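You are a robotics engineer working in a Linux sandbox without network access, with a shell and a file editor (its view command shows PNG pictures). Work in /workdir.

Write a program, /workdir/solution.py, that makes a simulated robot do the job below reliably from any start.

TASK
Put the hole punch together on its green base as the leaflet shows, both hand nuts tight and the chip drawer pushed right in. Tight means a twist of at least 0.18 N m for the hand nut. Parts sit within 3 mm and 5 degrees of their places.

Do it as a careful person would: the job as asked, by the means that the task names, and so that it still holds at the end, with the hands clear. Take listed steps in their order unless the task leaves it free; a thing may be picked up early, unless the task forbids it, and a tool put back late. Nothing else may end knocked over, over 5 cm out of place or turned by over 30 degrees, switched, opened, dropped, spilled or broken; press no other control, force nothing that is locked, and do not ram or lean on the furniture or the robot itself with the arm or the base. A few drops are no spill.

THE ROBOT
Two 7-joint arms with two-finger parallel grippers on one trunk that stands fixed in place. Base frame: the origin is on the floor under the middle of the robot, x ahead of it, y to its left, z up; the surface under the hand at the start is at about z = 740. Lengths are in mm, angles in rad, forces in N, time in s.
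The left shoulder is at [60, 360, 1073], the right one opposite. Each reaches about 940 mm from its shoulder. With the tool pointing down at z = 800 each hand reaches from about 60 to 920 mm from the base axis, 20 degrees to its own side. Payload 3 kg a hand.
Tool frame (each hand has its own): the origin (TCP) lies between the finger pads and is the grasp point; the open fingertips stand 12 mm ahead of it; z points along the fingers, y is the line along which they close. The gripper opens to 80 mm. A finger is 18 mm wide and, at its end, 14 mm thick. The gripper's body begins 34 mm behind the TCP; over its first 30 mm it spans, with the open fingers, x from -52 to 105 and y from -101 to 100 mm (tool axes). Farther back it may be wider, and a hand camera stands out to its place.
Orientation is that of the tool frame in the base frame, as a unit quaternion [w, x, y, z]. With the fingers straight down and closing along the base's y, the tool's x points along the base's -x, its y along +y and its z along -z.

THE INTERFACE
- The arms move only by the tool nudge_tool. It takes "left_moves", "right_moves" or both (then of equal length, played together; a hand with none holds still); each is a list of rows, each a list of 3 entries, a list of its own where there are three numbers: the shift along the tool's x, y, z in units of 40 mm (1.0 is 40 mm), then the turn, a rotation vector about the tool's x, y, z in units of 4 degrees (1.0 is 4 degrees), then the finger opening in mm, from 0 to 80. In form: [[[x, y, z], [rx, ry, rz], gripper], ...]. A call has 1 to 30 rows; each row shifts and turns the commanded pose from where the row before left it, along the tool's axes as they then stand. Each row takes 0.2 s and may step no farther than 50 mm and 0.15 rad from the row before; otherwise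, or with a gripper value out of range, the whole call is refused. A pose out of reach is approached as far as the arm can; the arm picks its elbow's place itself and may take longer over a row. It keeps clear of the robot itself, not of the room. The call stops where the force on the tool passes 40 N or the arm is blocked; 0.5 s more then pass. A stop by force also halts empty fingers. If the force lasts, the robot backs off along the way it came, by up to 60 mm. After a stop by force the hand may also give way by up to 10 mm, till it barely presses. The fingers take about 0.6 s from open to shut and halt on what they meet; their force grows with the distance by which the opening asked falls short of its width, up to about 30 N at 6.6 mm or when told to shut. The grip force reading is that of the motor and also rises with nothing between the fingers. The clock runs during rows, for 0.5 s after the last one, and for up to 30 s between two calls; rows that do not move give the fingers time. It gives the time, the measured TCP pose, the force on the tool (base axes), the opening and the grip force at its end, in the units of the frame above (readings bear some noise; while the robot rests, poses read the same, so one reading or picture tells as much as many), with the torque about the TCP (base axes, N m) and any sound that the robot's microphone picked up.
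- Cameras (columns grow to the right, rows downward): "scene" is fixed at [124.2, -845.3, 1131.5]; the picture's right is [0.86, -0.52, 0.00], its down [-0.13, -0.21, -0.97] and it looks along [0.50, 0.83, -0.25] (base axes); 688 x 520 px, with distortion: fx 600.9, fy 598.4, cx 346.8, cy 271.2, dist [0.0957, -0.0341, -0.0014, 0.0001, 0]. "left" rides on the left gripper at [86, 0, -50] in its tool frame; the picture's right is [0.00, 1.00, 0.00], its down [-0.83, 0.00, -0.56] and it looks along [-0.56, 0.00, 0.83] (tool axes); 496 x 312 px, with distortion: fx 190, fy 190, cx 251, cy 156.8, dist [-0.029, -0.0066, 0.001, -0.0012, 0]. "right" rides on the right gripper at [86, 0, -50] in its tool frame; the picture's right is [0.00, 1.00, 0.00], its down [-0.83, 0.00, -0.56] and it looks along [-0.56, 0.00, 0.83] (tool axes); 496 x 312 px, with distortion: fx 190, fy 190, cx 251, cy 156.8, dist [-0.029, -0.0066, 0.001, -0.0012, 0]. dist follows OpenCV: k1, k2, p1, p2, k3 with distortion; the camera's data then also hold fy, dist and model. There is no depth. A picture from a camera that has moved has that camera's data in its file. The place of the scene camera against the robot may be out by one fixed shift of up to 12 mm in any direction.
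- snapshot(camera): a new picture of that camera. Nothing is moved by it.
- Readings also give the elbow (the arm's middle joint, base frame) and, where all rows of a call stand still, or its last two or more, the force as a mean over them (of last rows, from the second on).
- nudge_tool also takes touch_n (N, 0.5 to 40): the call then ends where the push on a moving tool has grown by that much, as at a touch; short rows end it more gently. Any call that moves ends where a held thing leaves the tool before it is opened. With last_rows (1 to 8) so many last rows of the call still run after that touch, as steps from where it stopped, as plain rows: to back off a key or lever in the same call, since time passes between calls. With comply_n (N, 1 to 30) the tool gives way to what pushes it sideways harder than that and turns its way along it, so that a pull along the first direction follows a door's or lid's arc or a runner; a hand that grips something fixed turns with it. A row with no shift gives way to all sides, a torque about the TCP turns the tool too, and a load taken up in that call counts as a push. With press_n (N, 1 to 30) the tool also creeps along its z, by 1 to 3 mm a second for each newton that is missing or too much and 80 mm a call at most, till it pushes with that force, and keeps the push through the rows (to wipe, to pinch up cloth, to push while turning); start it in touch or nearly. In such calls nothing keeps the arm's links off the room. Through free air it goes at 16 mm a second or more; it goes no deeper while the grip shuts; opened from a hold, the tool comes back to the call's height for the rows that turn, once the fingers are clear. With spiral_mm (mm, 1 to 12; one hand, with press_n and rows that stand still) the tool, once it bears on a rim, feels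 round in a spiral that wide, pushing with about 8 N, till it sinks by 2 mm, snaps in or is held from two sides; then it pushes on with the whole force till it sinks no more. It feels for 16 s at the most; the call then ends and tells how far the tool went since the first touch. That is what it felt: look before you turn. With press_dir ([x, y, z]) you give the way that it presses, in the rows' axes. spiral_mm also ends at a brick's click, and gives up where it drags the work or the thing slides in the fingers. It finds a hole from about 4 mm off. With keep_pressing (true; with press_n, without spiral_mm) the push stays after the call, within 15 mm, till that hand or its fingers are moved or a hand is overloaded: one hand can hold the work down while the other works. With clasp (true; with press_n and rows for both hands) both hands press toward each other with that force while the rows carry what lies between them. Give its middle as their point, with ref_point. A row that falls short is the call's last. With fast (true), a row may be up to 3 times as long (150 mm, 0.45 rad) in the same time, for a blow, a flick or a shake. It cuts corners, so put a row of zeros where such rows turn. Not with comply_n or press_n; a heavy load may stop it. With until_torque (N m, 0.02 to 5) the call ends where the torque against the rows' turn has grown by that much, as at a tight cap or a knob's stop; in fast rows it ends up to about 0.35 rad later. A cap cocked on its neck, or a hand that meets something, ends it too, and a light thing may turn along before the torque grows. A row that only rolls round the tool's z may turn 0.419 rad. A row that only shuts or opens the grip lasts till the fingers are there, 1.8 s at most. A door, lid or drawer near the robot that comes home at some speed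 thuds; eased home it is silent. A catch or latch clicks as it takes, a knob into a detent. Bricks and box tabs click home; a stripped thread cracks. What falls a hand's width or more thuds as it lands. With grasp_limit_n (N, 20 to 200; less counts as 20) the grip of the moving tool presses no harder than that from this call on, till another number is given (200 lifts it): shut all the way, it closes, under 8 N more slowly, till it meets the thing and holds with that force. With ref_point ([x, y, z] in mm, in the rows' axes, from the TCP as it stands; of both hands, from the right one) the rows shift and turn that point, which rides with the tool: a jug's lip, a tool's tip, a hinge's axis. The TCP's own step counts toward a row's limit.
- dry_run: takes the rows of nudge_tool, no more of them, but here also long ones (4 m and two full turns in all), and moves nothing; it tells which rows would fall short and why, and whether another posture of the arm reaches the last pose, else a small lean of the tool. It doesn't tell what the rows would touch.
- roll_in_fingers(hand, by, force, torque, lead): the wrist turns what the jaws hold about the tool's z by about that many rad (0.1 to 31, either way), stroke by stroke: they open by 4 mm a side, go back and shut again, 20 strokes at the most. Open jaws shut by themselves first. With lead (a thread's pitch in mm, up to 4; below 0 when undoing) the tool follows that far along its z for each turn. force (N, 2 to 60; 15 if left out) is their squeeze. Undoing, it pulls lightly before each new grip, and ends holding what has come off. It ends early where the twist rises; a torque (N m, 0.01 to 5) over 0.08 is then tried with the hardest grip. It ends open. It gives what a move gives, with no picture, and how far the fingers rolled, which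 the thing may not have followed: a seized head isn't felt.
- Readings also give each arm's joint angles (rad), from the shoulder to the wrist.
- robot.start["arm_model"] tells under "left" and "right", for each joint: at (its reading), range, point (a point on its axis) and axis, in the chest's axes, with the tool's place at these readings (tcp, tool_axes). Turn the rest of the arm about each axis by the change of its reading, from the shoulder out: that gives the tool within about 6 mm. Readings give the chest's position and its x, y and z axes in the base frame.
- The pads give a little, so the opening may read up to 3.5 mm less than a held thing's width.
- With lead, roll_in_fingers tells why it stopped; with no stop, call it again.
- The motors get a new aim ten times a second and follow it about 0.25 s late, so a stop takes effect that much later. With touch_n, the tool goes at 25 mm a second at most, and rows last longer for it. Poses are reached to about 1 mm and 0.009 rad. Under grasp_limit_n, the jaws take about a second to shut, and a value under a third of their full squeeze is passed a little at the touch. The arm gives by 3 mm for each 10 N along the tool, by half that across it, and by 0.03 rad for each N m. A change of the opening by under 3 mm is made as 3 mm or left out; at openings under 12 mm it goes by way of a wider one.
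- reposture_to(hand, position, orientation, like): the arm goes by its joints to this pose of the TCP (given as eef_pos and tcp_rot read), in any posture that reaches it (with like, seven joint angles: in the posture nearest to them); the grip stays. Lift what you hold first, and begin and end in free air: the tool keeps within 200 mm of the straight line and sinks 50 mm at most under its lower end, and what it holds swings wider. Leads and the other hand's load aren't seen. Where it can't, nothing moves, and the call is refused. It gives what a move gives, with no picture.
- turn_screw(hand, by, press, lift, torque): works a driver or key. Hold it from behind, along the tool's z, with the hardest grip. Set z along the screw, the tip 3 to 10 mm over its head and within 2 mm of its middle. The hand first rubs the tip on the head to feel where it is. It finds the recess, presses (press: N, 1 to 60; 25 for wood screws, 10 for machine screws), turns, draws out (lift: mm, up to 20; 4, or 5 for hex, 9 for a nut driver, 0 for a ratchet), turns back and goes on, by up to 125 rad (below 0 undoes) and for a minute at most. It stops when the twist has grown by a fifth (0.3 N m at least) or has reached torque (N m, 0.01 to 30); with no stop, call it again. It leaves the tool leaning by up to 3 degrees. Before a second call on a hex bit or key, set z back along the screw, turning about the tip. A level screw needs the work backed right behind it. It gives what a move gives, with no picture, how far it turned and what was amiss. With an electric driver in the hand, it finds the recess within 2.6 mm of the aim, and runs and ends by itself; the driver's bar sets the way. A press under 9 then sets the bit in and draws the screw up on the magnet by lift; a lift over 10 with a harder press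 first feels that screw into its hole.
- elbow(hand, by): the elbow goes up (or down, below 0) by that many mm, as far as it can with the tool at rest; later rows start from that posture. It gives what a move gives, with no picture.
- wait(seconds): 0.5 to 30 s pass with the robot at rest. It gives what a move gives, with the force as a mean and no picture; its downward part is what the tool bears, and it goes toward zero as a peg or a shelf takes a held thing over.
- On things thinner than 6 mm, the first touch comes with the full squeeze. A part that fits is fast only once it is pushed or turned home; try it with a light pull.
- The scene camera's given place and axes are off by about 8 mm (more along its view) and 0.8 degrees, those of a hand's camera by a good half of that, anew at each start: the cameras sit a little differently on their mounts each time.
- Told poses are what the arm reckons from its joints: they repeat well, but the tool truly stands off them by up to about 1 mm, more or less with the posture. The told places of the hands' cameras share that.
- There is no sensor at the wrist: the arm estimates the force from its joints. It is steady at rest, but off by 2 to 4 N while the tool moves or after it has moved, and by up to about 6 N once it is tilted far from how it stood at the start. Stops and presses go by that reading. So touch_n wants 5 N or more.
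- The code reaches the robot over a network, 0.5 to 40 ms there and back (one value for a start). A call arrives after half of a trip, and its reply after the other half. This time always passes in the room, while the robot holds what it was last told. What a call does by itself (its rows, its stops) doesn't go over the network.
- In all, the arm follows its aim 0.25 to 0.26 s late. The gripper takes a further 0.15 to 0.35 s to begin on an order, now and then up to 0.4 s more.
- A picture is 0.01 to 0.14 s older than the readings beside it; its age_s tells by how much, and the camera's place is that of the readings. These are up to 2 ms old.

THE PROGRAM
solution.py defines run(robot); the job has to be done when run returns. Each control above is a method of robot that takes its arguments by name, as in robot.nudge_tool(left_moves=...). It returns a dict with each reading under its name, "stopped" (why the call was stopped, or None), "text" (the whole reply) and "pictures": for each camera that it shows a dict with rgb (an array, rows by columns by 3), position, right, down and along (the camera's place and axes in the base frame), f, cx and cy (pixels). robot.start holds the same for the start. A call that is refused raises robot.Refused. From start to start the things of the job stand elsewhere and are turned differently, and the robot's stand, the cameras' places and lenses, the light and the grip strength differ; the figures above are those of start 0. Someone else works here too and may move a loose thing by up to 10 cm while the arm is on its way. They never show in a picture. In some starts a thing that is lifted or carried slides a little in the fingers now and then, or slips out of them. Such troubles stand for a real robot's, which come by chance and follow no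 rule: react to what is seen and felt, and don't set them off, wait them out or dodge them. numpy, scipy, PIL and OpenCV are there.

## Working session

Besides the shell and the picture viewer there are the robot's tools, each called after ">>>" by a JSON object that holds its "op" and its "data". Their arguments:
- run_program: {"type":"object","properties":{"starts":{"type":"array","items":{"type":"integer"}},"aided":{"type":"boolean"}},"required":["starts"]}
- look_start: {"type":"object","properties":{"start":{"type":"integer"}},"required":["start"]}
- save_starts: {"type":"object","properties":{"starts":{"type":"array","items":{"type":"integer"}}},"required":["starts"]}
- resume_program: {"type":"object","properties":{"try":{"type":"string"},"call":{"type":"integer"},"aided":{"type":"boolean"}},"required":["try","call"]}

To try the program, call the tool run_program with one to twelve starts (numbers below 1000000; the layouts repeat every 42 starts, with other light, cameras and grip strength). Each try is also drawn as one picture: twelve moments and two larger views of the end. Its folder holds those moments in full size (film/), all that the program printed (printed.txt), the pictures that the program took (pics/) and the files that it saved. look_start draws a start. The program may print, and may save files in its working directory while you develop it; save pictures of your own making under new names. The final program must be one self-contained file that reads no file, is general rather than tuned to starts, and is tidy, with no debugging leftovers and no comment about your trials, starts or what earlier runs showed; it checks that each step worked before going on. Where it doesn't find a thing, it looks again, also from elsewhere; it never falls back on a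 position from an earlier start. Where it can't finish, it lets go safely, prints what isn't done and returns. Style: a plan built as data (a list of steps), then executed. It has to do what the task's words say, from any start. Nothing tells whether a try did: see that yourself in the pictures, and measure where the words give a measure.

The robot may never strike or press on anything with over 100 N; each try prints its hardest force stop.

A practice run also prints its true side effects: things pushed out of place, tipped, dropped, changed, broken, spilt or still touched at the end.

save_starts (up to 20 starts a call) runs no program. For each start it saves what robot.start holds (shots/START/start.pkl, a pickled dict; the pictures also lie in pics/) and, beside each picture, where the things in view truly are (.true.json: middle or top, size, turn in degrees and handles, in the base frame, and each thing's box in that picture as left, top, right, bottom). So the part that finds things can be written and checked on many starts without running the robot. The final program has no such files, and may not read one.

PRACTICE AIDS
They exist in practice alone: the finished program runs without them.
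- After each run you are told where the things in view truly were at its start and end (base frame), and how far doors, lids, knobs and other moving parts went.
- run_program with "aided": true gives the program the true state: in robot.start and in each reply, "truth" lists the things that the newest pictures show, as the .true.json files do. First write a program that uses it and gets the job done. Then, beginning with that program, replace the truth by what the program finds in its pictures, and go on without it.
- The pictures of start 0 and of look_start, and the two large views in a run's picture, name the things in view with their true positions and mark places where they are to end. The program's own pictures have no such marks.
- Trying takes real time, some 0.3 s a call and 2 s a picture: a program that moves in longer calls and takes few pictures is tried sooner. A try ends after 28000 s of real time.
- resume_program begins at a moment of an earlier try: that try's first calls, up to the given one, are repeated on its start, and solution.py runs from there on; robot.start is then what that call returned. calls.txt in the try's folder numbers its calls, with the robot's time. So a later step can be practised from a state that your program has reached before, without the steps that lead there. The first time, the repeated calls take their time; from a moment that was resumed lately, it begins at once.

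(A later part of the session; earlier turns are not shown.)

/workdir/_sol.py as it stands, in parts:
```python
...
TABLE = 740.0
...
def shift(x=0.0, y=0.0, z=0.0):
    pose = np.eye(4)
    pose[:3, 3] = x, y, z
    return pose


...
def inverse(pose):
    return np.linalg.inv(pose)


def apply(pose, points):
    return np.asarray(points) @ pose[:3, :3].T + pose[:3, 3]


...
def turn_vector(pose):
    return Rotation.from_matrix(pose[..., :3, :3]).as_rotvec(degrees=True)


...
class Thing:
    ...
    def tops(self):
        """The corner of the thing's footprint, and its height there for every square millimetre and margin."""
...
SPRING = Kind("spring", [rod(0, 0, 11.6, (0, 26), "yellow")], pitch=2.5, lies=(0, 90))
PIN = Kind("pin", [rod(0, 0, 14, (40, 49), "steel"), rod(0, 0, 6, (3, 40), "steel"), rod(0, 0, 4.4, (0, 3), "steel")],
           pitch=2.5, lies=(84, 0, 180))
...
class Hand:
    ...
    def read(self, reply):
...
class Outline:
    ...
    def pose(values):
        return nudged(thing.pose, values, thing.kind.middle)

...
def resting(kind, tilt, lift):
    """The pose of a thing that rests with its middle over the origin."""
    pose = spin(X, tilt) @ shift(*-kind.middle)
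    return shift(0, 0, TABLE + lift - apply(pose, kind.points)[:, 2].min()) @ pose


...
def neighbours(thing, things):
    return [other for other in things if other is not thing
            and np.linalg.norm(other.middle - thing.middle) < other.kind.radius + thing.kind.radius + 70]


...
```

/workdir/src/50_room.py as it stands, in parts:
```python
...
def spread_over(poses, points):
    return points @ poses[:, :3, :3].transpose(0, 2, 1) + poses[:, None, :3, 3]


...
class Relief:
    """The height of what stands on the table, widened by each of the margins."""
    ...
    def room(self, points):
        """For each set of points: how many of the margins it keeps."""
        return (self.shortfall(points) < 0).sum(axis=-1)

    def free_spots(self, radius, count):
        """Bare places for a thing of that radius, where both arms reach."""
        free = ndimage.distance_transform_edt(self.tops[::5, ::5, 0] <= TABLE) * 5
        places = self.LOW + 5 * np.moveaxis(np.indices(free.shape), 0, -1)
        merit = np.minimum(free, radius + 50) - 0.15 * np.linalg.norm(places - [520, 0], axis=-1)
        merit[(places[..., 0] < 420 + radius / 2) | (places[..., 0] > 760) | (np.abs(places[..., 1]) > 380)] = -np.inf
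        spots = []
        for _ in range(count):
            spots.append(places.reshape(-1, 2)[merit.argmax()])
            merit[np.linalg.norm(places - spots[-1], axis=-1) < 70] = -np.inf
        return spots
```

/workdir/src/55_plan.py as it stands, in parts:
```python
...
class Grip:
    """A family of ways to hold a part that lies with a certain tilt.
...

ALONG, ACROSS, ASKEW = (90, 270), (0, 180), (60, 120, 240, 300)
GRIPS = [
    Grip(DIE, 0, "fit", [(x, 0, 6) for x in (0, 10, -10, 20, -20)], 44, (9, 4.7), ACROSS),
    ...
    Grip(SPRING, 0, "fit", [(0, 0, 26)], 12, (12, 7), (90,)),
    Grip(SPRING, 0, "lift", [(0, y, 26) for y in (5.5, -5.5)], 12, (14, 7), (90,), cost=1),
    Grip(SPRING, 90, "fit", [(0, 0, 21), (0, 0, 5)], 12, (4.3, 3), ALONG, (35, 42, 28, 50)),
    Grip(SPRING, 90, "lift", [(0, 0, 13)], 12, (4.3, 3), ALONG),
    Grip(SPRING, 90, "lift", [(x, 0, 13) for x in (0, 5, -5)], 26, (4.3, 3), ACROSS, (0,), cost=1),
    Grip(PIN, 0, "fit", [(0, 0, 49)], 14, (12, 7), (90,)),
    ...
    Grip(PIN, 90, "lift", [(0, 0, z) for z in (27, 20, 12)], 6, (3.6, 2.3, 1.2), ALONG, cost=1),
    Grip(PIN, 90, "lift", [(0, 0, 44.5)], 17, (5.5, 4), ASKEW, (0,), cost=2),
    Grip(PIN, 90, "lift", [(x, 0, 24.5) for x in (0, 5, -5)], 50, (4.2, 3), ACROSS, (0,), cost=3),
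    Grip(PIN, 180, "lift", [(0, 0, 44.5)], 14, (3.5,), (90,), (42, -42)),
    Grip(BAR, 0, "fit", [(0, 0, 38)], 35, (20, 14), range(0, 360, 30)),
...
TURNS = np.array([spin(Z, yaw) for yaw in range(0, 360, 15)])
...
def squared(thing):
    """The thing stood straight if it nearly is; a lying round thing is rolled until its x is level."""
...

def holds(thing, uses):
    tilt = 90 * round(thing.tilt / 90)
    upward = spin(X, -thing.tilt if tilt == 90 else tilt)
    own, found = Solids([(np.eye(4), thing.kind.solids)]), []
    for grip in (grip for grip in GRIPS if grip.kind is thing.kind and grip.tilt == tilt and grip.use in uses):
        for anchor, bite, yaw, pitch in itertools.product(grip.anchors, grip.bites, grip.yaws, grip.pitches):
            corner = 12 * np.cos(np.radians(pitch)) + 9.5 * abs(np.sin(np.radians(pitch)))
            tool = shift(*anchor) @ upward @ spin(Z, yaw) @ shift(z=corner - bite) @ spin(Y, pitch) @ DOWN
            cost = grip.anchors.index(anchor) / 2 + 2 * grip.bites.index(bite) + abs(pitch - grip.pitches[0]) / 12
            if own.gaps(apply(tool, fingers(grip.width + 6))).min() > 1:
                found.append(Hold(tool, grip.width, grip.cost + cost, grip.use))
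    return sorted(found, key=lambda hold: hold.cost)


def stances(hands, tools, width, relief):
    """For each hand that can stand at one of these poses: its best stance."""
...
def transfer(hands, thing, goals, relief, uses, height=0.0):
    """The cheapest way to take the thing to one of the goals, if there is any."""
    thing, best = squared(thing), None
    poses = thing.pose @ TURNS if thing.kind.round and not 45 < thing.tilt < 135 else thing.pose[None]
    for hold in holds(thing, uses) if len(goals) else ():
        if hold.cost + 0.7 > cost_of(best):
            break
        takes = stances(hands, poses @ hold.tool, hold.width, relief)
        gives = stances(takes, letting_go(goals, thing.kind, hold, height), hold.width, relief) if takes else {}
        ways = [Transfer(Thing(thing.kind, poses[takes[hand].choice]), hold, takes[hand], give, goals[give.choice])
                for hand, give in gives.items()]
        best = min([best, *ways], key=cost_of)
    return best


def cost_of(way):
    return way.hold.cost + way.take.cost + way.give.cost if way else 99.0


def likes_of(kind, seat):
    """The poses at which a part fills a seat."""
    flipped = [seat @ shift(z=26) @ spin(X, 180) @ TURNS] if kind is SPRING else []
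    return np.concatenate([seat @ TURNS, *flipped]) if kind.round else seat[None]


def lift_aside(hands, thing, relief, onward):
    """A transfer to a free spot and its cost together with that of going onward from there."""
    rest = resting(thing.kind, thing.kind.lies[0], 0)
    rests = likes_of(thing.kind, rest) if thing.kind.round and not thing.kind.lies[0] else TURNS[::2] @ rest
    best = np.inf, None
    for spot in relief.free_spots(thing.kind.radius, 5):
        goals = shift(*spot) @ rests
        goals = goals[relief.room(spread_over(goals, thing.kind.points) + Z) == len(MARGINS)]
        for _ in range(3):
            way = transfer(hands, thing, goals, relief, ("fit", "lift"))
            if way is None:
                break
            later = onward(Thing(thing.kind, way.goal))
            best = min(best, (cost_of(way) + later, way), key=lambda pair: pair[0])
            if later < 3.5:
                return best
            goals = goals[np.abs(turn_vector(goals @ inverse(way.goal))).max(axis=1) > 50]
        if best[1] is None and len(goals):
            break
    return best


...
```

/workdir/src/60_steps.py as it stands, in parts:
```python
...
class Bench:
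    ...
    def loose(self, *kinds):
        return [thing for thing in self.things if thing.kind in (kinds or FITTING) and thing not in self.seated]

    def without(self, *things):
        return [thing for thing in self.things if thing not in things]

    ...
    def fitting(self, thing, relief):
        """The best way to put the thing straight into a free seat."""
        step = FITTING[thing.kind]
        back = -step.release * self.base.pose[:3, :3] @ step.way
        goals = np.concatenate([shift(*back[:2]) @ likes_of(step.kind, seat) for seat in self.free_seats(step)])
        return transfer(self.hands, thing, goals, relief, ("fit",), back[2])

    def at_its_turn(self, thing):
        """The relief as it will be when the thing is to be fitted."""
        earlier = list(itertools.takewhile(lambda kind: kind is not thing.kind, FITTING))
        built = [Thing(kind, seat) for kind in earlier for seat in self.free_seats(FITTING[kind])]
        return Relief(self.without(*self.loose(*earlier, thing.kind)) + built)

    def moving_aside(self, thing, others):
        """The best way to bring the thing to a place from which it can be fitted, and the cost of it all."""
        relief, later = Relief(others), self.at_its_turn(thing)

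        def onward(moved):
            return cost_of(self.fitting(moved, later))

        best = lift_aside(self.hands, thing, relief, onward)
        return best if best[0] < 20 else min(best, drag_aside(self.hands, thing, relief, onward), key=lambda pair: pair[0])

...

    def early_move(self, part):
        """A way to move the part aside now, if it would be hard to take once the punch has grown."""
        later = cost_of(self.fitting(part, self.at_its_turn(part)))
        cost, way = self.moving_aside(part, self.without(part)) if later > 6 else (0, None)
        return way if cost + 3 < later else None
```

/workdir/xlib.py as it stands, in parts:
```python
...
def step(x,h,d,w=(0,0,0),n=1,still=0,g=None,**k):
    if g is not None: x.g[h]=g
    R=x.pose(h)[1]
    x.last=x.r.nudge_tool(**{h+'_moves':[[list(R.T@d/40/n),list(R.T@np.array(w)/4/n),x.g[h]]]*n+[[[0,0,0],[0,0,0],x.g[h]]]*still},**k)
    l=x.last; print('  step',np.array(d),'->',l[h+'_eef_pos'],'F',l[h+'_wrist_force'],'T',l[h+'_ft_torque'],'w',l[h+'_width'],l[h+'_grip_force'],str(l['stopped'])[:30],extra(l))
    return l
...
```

```bash
cd /workdir; export OMP_NUM_THREADS=1 OPENBLAS_NUM_THREADS=1; python - <<'E'
p='src/50_room.py'; s=open(p).read()
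a=s.index('    def free_spots')
s=s[:a]+'''    def clearings(self, points):
        """For each set of points: its least level distance from anything that stands on the table."""
        free = ndimage.distance_transform_edt(self.tops[::4, ::4, 1] <= TABLE) * 4
        cells = ((points[..., :2] - self.LOW) / 4 + 0.5).astype(int).clip(0, np.array(free.shape) - 1)
        return free[cells[..., 0], cells[..., 1]].min(axis=-1)
'''
open(p,'w').write(s)
p='src/55_plan.py'; s=open(p).read()
a=s.index('def lift_aside')
s=s[:a]+'''def free_places(kind, base, relief):
    """Resting poses on bare table in front of the base and beside it, the most open and handy first."""
    rest = resting(kind, kind.lies[0], 0)
    rests = rest[None] if kind.round and not kind.lies[0] else TURNS[::2] @ rest
    spots = apply(base.pose, np.mgrid[-300:301:25, -250:1:25, 0:1].reshape(3, -1).T)[:, :2]
    places = np.concatenate([shift(*spot) @ rests for spot in spots])
    clearings = relief.clearings(spread_over(places, kind.core[:60]))
    merits = np.minimum(clearings, 55) - 0.15 * np.linalg.norm(places[:, :2, 3] - [480, 0], axis=1)
    order = np.argsort(-merits)
    return places[order[clearings[order] > 20]]


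def lift_aside(hands, thing, places, relief, onward):
    """A transfer to one of these places, and its cost together with that of going onward from there."""
    best, upright = (np.inf, None), thing.kind.round and not thing.kind.lies[0]
    for _ in range(6):
        goals = np.concatenate([likes_of(thing.kind, place) for place in places[:1]]) if upright else places[:30]
        way = transfer(hands, thing, goals, relief, ("fit", "lift")) if len(places) else None
        if way is None:
            break
        later = onward(Thing(thing.kind, way.goal))
        best = min(best, (cost_of(way) + later, way), key=lambda pair: pair[0])
        if later < 3.5:
            break
        turned = np.linalg.norm(turn_vector(places @ inverse(way.goal)), axis=1) > 40
        places = places[(np.linalg.norm(places[:, :3, 3] - way.goal[:3, 3], axis=1) > 90) | turned & (not upright)]
    return best


def drag_aside(hands, thing, relief, onward):
    """A short level shift of the thing, and its cost together with that of going onward from there."""
    best = np.inf, None
    for x, y in ((0, 25), (0, -25), (0, 45), (0, -45), (60, 0), (-60, 0)):
        passed = np.array([thing.pose @ shift(x * share, y * share) for share in (0.3, 0.65, 1)])
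        if relief.room(spread_over(passed, thing.kind.points) + 3 * Z).min() > 0:
            way = transfer(hands, thing, passed[-1:], relief, ("drag",))
            if way:
                best = min(best, (cost_of(way) + onward(Thing(thing.kind, way.goal)) + 3, way), key=lambda pair: pair[0])
    return best
'''
s=s.replace('''    Grip(PIN, 90, "lift", [(0, 0, 44.5)], 17, (5.5, 4), ASKEW, (0,), cost=2),
    Grip(PIN, 90, "lift", [(x, 0, 24.5) for x in (0, 5, -5)], 50, (4.2, 3), ACROSS, (0,), cost=3),
''','''    Grip(PIN, 90, "lift", [(0, 0, 44.5)], 17, (5.5, 4), askew(ALONG, 18, 36), (0, 15, -15), cost=2),
    Grip(PIN, 90, "lift", [(x, 0, 24.5) for x in (0, 4, -4)], 50, (4.2, 3), ACROSS, (0, 15, -15), cost=3),
    Grip(PIN, 90, "lift", [(x, 0, 24.5) for x in (0, 3, -3)], 51, (4.2, 3), askew(ACROSS, 9, 18), (0, 15, -15), cost=4),
''')
s=s.replace('''ALONG, ACROSS, ASKEW = (90, 270), (0, 180), (60, 120, 240, 300)
''','''def askew(yaws, *angles):
    return [yaw + side * angle for angle in angles for yaw in yaws for side in (-1, 1)]


ALONG, ACROSS = (90, 270), (0, 180)
''')
s=s.replace('''    Grip(SPRING, 90, "lift", [(0, 0, 13)], 12, (4.3, 3), ALONG),
''','''    Grip(SPRING, 90, "lift", [(0, 0, z) for z in (13, 21, 5, 27, -1)], 12, (4.3, 3), ALONG),
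''')
s=s.replace('[(0, y, 26) for y in (5.5, -5.5)]','[(0, y, 26) for y in (5, -5, 7.5, -7.5)]')
s=s.replace('''    for hold in holds(thing, uses) if len(goals) else ():''','''    for hold in holds(thing, uses):''')
s=s.replace('''        goals = np.concatenate([likes_of(thing.kind, place) for place in places[:1]]) if upright else places[:30]
        way = transfer(hands, thing, goals, relief, ("fit", "lift")) if len(places) else None
''','''        way = len(places) and transfer(hands, thing, likes_of(thing.kind, places[0]) if upright else places[:30],
                                       relief, ("fit", "lift"))
''').replace('''        if way is None:
            break
        later''','''        if not way:
            break
        later''')
open(p,'w').write(s)
p='src/60_steps.py'; s=open(p).read()
a=s.index('    def moving_aside'); b=s.index('    def early_move')
s=s[:a]+'''    def moving_aside(self, thing, others, freeing=None):
        """The best way to bring the thing to a place from which it can be fitted, and the cost of it all.

        With 'freeing' it must also leave room to take that other thing.
        """
        relief, later = Relief(others), self.at_its_turn(thing)

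        def onward(moved):
            blocked = freeing and not self.can_take(freeing, [other for other in others if other is not freeing] + [moved])
            return cost_of(self.fitting(moved, later)) + 99 * bool(blocked)

        best = lift_aside(self.hands, thing, free_places(thing.kind, self.base, relief), relief, onward)
        return best if best[0] < 25 else min(best, drag_aside(self.hands, thing, relief, onward), key=lambda pair: pair[0])

    def can_take(self, thing, others):
        thing, relief = squared(thing), Relief(others)
        return any(stances(self.hands, rolls_of(thing) @ hold.tool, hold.width, relief) for hold in holds(thing, ("fit", "lift")))

    def next_move(self, step):
        """A loose part of this step, or one that is in its way; how to move it; and whether that fits it."""
        parts = self.loose(step.kind)
        ways = [self.fitting(part, Relief(self.without(part))) for part in parts]
        options = [(cost_of(way), part, way, True) for part, way in zip(parts, ways)]
        for part in parts if min(map(cost_of, ways)) > 8 else ():
            cost, way = self.moving_aside(part, self.without(part))
            options.append((cost + 3, part, way, False))
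            for other in neighbours(part, self.loose()) if min(option[0] for option in options) > 12 else ():
                if self.can_take(part, self.without(part, other)) and not self.can_take(part, self.without(part)):
                    cost, way = self.moving_aside(other, self.without(other), freeing=part)
                    options.append((cost + 6, other, way, False))
        cost, *best = min(options, key=lambda option: option[0])
        return best if cost < 99 else None

'''+s[b:]
open(p,'w').write(s)
p='src/55_plan.py'; s=open(p).read()
s=s.replace('''    poses = thing.pose @ TURNS if thing.kind.round and not 45 < thing.tilt < 135 else thing.pose[None]
''','''    poses = rolls_of(thing)
''').replace('''def holds(''','''def rolls_of(thing):
    """The poses that are all the same to a round thing that stands."""
    return thing.pose @ TURNS if thing.kind.round and not 45 < thing.tilt < 135 else thing.pose[None]


def holds(''')
open(p,'w').write(s)
E
rm -f v/stuck*; timeout 578 python pl.py > pl.txt; sort -n pl.txt | sed 's/(0+0+0)//g'
```

```text
0; 15s; eL14 pin(1+2+0); spr(3+0+3); STUCK pin [-13.  56.   5.]
1; 22s; D44 die(1+0+0); eL6 pin(1+0+0); eL51 pin(5+1+0); F14 pin
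2; 16s; eL12 spr(1+0+0); eL17 pin(2+1+0); eL50 pin(4+1+0); F14 pin
3; 23s; eF24 chi; eL12 spr(2+1+0); eF14 pin; F14 pin
4; 20s; D44 die(4+4+0); die(3+4+0); pin(0+4+2)
5; 29s; eL12 spr(2+1+0); eL6 pin(3+0+0); eL50 pin(3+1+0); F12 spr(0+1+0); pin(3+2+1)
6; 22s; eL50 pin(3+0+0); eL14 pin(0+7+0); STUCK pin [97. 63.  5.]
7; 39s; D44 die(2+1+0); eF24 chi; eL14 pin; spr(1+3+4); L14 pin(2+2+0)
8; 31s; D44 die(2+0+0); eL14 pin(1+2+0); L14 pin
9; 16s; eL12 spr(2+1+0); eL14 pin; eF14 pin; pin(1+3+3); STUCK pin [-120.   -0.    5.]
10; 14s; eL14 pin; STUCK pin [119.   6.   5.]
11; 16s; D44 die(2+0+0); eL17 pin(2+0+0); eL14 pin
12; 16s; eL12 spr(1+1+0); eL51 pin(5+0+0); eL14 pin; eL51 pin(4+1+0)
13; 17s; D44 die(2+1+0); eL12 spr(4+1+0); eL14 pin(0+1+0)
14; 17s; eL12 spr(2+1+0); eL12 spr(1+1+0); eL17 pin(3+0+0)
15; 18s; eL12 spr(2+0+0); eL50 pin(4+3+0); spr(2+1+3)
16; 21s; F44 die(4+1+0); eF14 pin; eL14 pin; eL17 pin(2+2+0); F12 spr(1+1+0)
17; 27s; eF14 pin; eL14 pin; eL6 pin(3+0+0); L12 spr(2+0+0)
18; 20s; D44 die(2+1+0); eL6 pin(2+1+0); eL50 pin(3+0+0)
19; 39s; F44 gui; eF14 pin(1+2+0); eL17 pin(3+1+0); eL14 pin; L12 spr(2+1+0); F14 pin
20; 19s; eL51 pin(5+1+0); eL50 pin(4+0+0)
21; 20s; D44 die(2+0+0); eL12 spr(2+2+0); eL6 pin(3+0+0); L14 pin
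22; 16s; eL14 pin(0+1+0); eL6 pin(2+1+0)
23; 15s; eL51 pin(4+1+0); pin(3+2+2)
24; 20s; die(5+10+0); eL51 pin(4+0+0)
25; 17s; spr(1+2+6); F14 pin
26; 22s; D44 die(1+1+0); eF14 pin(1+1+0); eF14 pin(1+0+0); F14 pin
27; 19s; die(3+4+0); eF14 pin; STUCK pin [-61. -51.   7.]
28; 30s; eL12 spr(1+0+0); eL6 pin(1+0+0); L12 spr(3+0+0); L14 pin(1+1+0)
29; 14s; eL50 pin(3+0+0); STUCK pin [119.  62.   7.]
30; 24s; F44 gui; eL6 pin(1+0+0); spr(1+0+5); L14 pin
31; 19s; die(3+7+1); eL6 pin(3+0+0); eL6 pin(2+1+0); eL50 pin(3+0+0)
32; 21s; eL50 pin(3+0+0); eL14 pin(0+1+0); F14 pin
33; 30s; eF14 pin(0+1+0); spr(2+2+7); pin(0+1+6)
34; 22s; eF14 pin; eL14 pin(0+1+0); eF14 pin(0+1+0); D44 gui(0+1+1); spr(3+3+1); STUCK spring [164.  13.   5.]; pin(3+3+1)
35; 15s; eF14 pin(1+0+0); gui(2+7+0)
36; 24s; eL6 pin(2+0+0); eL14 pin; eL51 pin(4+3+0); L12 spr(2+0+0)
37; 21s; eL6 pin(1+0+0); eF14 pin; L14 pin(1+0+0)
38; 23s; D44 die(2+1+0); eL50 pin(3+0+0); eL51 pin(4+1+0); eL14 pin; F14 pin
39; 20s; D44 die(2+1+0); pin(1+1+4); L51 pin(5+1+0)
40; 25s; eL6 pin(1+2+0); spr(2+3+3)
41; 20s; eL12 spr(2+3+0); eL50 pin(4+2+0); eF14 pin; STUCK pin [-51.  53.   5.]
```

```bash
cd /workdir; cat c1.py; cat e13.py e14.py | cut -c1-260 | head -40
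```

```text
def run(robot):
    H={s:Hand(robot,s) for s in SIDES}; P=[]
    for c in SIDES:
        v=View(robot.start['pictures'][c],H[c])
        g=np.log(v.rgb.astype(np.float32)+8); m=((g[...,1]-g[...,0]>.07)&(g[...,1]-g[...,2]>-0.02)).astype(np.uint8)
        n,lab,st,_=cv2.connectedComponentsWithStats(m)
        if n>1:
            i=1+st[1:,4].argmax(); P.append((st[i,4],np.median(v.at_height(np.argwhere(lab==i)[:,::-1],762),0)))
    c=max(P,key=lambda a:a[0])[1]; c[2]=740
    VIEWS={'right':[(20,-200,220,0,20),(0,-100,170,0,-15),(100,0,190,80,5),(20,110,220,170,22),(300,30,230,90,15),(250,-200,220,0,20),(430,-170,250,0,20),(330,60,240,-60,10)],
           'left':[(-20,-200,220,0,20),(0,-100,170,0,-15),(-100,0,190,-80,5),(-20,110,220,-170,22),(-300,30,230,-90,15),(-250,-200,230,0,15),(-200,0,240,60,10)]}
    for s,o in (('right','left'),('left','right')):
        h=H[s]; sg=1 if o=='left' else -1
        H[o].slide(shift(380,sg*480,1080)@DOWN)
        for u,v,z,yaw,lean in VIEWS[s]:
            T=placed(spin(Z,yaw)@spin(Y,lean)@DOWN,c+[v,-u,z])@shift(-86,0,50)
            d=unit((h.arm.shoulder-T[:3,3])*[1,1,0])
            C=np.array([shift(*(d*k))@T for k in range(0,300,15)]); q,r=h.arm.postures(C)
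            if r.max()<.12: print('no',s,u,v); continue
            k=np.argmax(r>.12)
            for w in (0,1,-1):
                path=interpolate(h.pose,C[k],45,w)
                if h.arm.track(h.joints,path) is not None: h.follow(path+path[-1:]); break
            else: print('rep',s,u,v,h.reposture(C[k],q[k]))
            h.look()
            if k or distance(h.pose,C[k])>5: print(s,u,v,'pulled',k*15,'err',round(distance(h.pose,C[k])),h.stopped)
def run(robot):
    x=X(robot); h='right'
    t=time.time(); r=robot.dry_run(right_moves=[[[0,0,5],[0,0,0],80],[[-12,0,0],[0,0,0],80],[[10,0,0],[0,0,-40],80]]); print(time.time()-t); print({k:v for k,v in r.items() if k!='pictures'})
    t=time.time(); r=robot.dry_run(right_moves=[[[0,0,5],[0,0,0],80],[[0,0,0],[0,0,40],80]]); print(time.time()-t); print(r['text'])
    t=time.time(); r=robot.dry_run(right_moves=[[[0,11,0],[0,0,0],80]]); print(time.time()-t); print(r['text'])
    log=[]
    for p,R in (([500,-200,900],DOWN),([700,0,900],DOWN),([700,0,900],Rz(-80)@DOWN),([700,0,900],Rz(-10)@Ry(-54)@DOWN),([500,0,900],Rz(-10)@Ry(-54)@DOWN),([500,0,900],Rz(50)@Ry(-54)@DOWN),([500,0,900],Rz(-50)@Ry(-54)@DOWN),([500,0,900],DOWN),([500,-400,900],Rz
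        t=time.time(); t0=x.last['time'];l=x.move(h,p,R); print(p,l['right_joint angles'],l['right_elbow'],'%.1f %.1f'%(time.time()-t,l['time']-t0)); log.append((p,R,l))
    pickle.dump(log,open('log.pkl','wb'))
def run(robot):
    x=X(robot); h='right'
    for a,tx,tz in ((30,0,10.5),(30,-3,8.7),(42,-4,8.5),(42,-7,6),(20,-2,8)):
        x.move(h,[500,-10,900],DOWN,g=26)
        t=[t for t in x.snap(h)['truth'] if t['name']=='punch pin' and abs(t['centre'][0]-510)<40][0]; print(t)
        yaw=t['yaw']+90; d=Rz(yaw)@[-1,0,0]
        head=np.array(t['centre'])+19.9*d; head[2]=747
        R=Rz(yaw+180)@Ry(a)@DOWN
        p=head-R@[tx,0,tz]; print(a,p)
        x.move(h,[*p[:2],860],R); x.move(h,p+[0,0,25],R,still=1); fine(x,h,p+[0,0,25],R,.4); x.snap(h)
        step(x,h,[0,0,-25],n=3,touch_n=8); grip(x,h,0); tr(x,h,'punch',zmin=0); step(x,h,[0,0,40],n=2,still=2); tr(x,h,'punch',zmin=760)
        step(x,h,[0,0,-39],n=3,touch_n=8); grip(x,h,26);step(x,h,[0,0,60],n=2)
```

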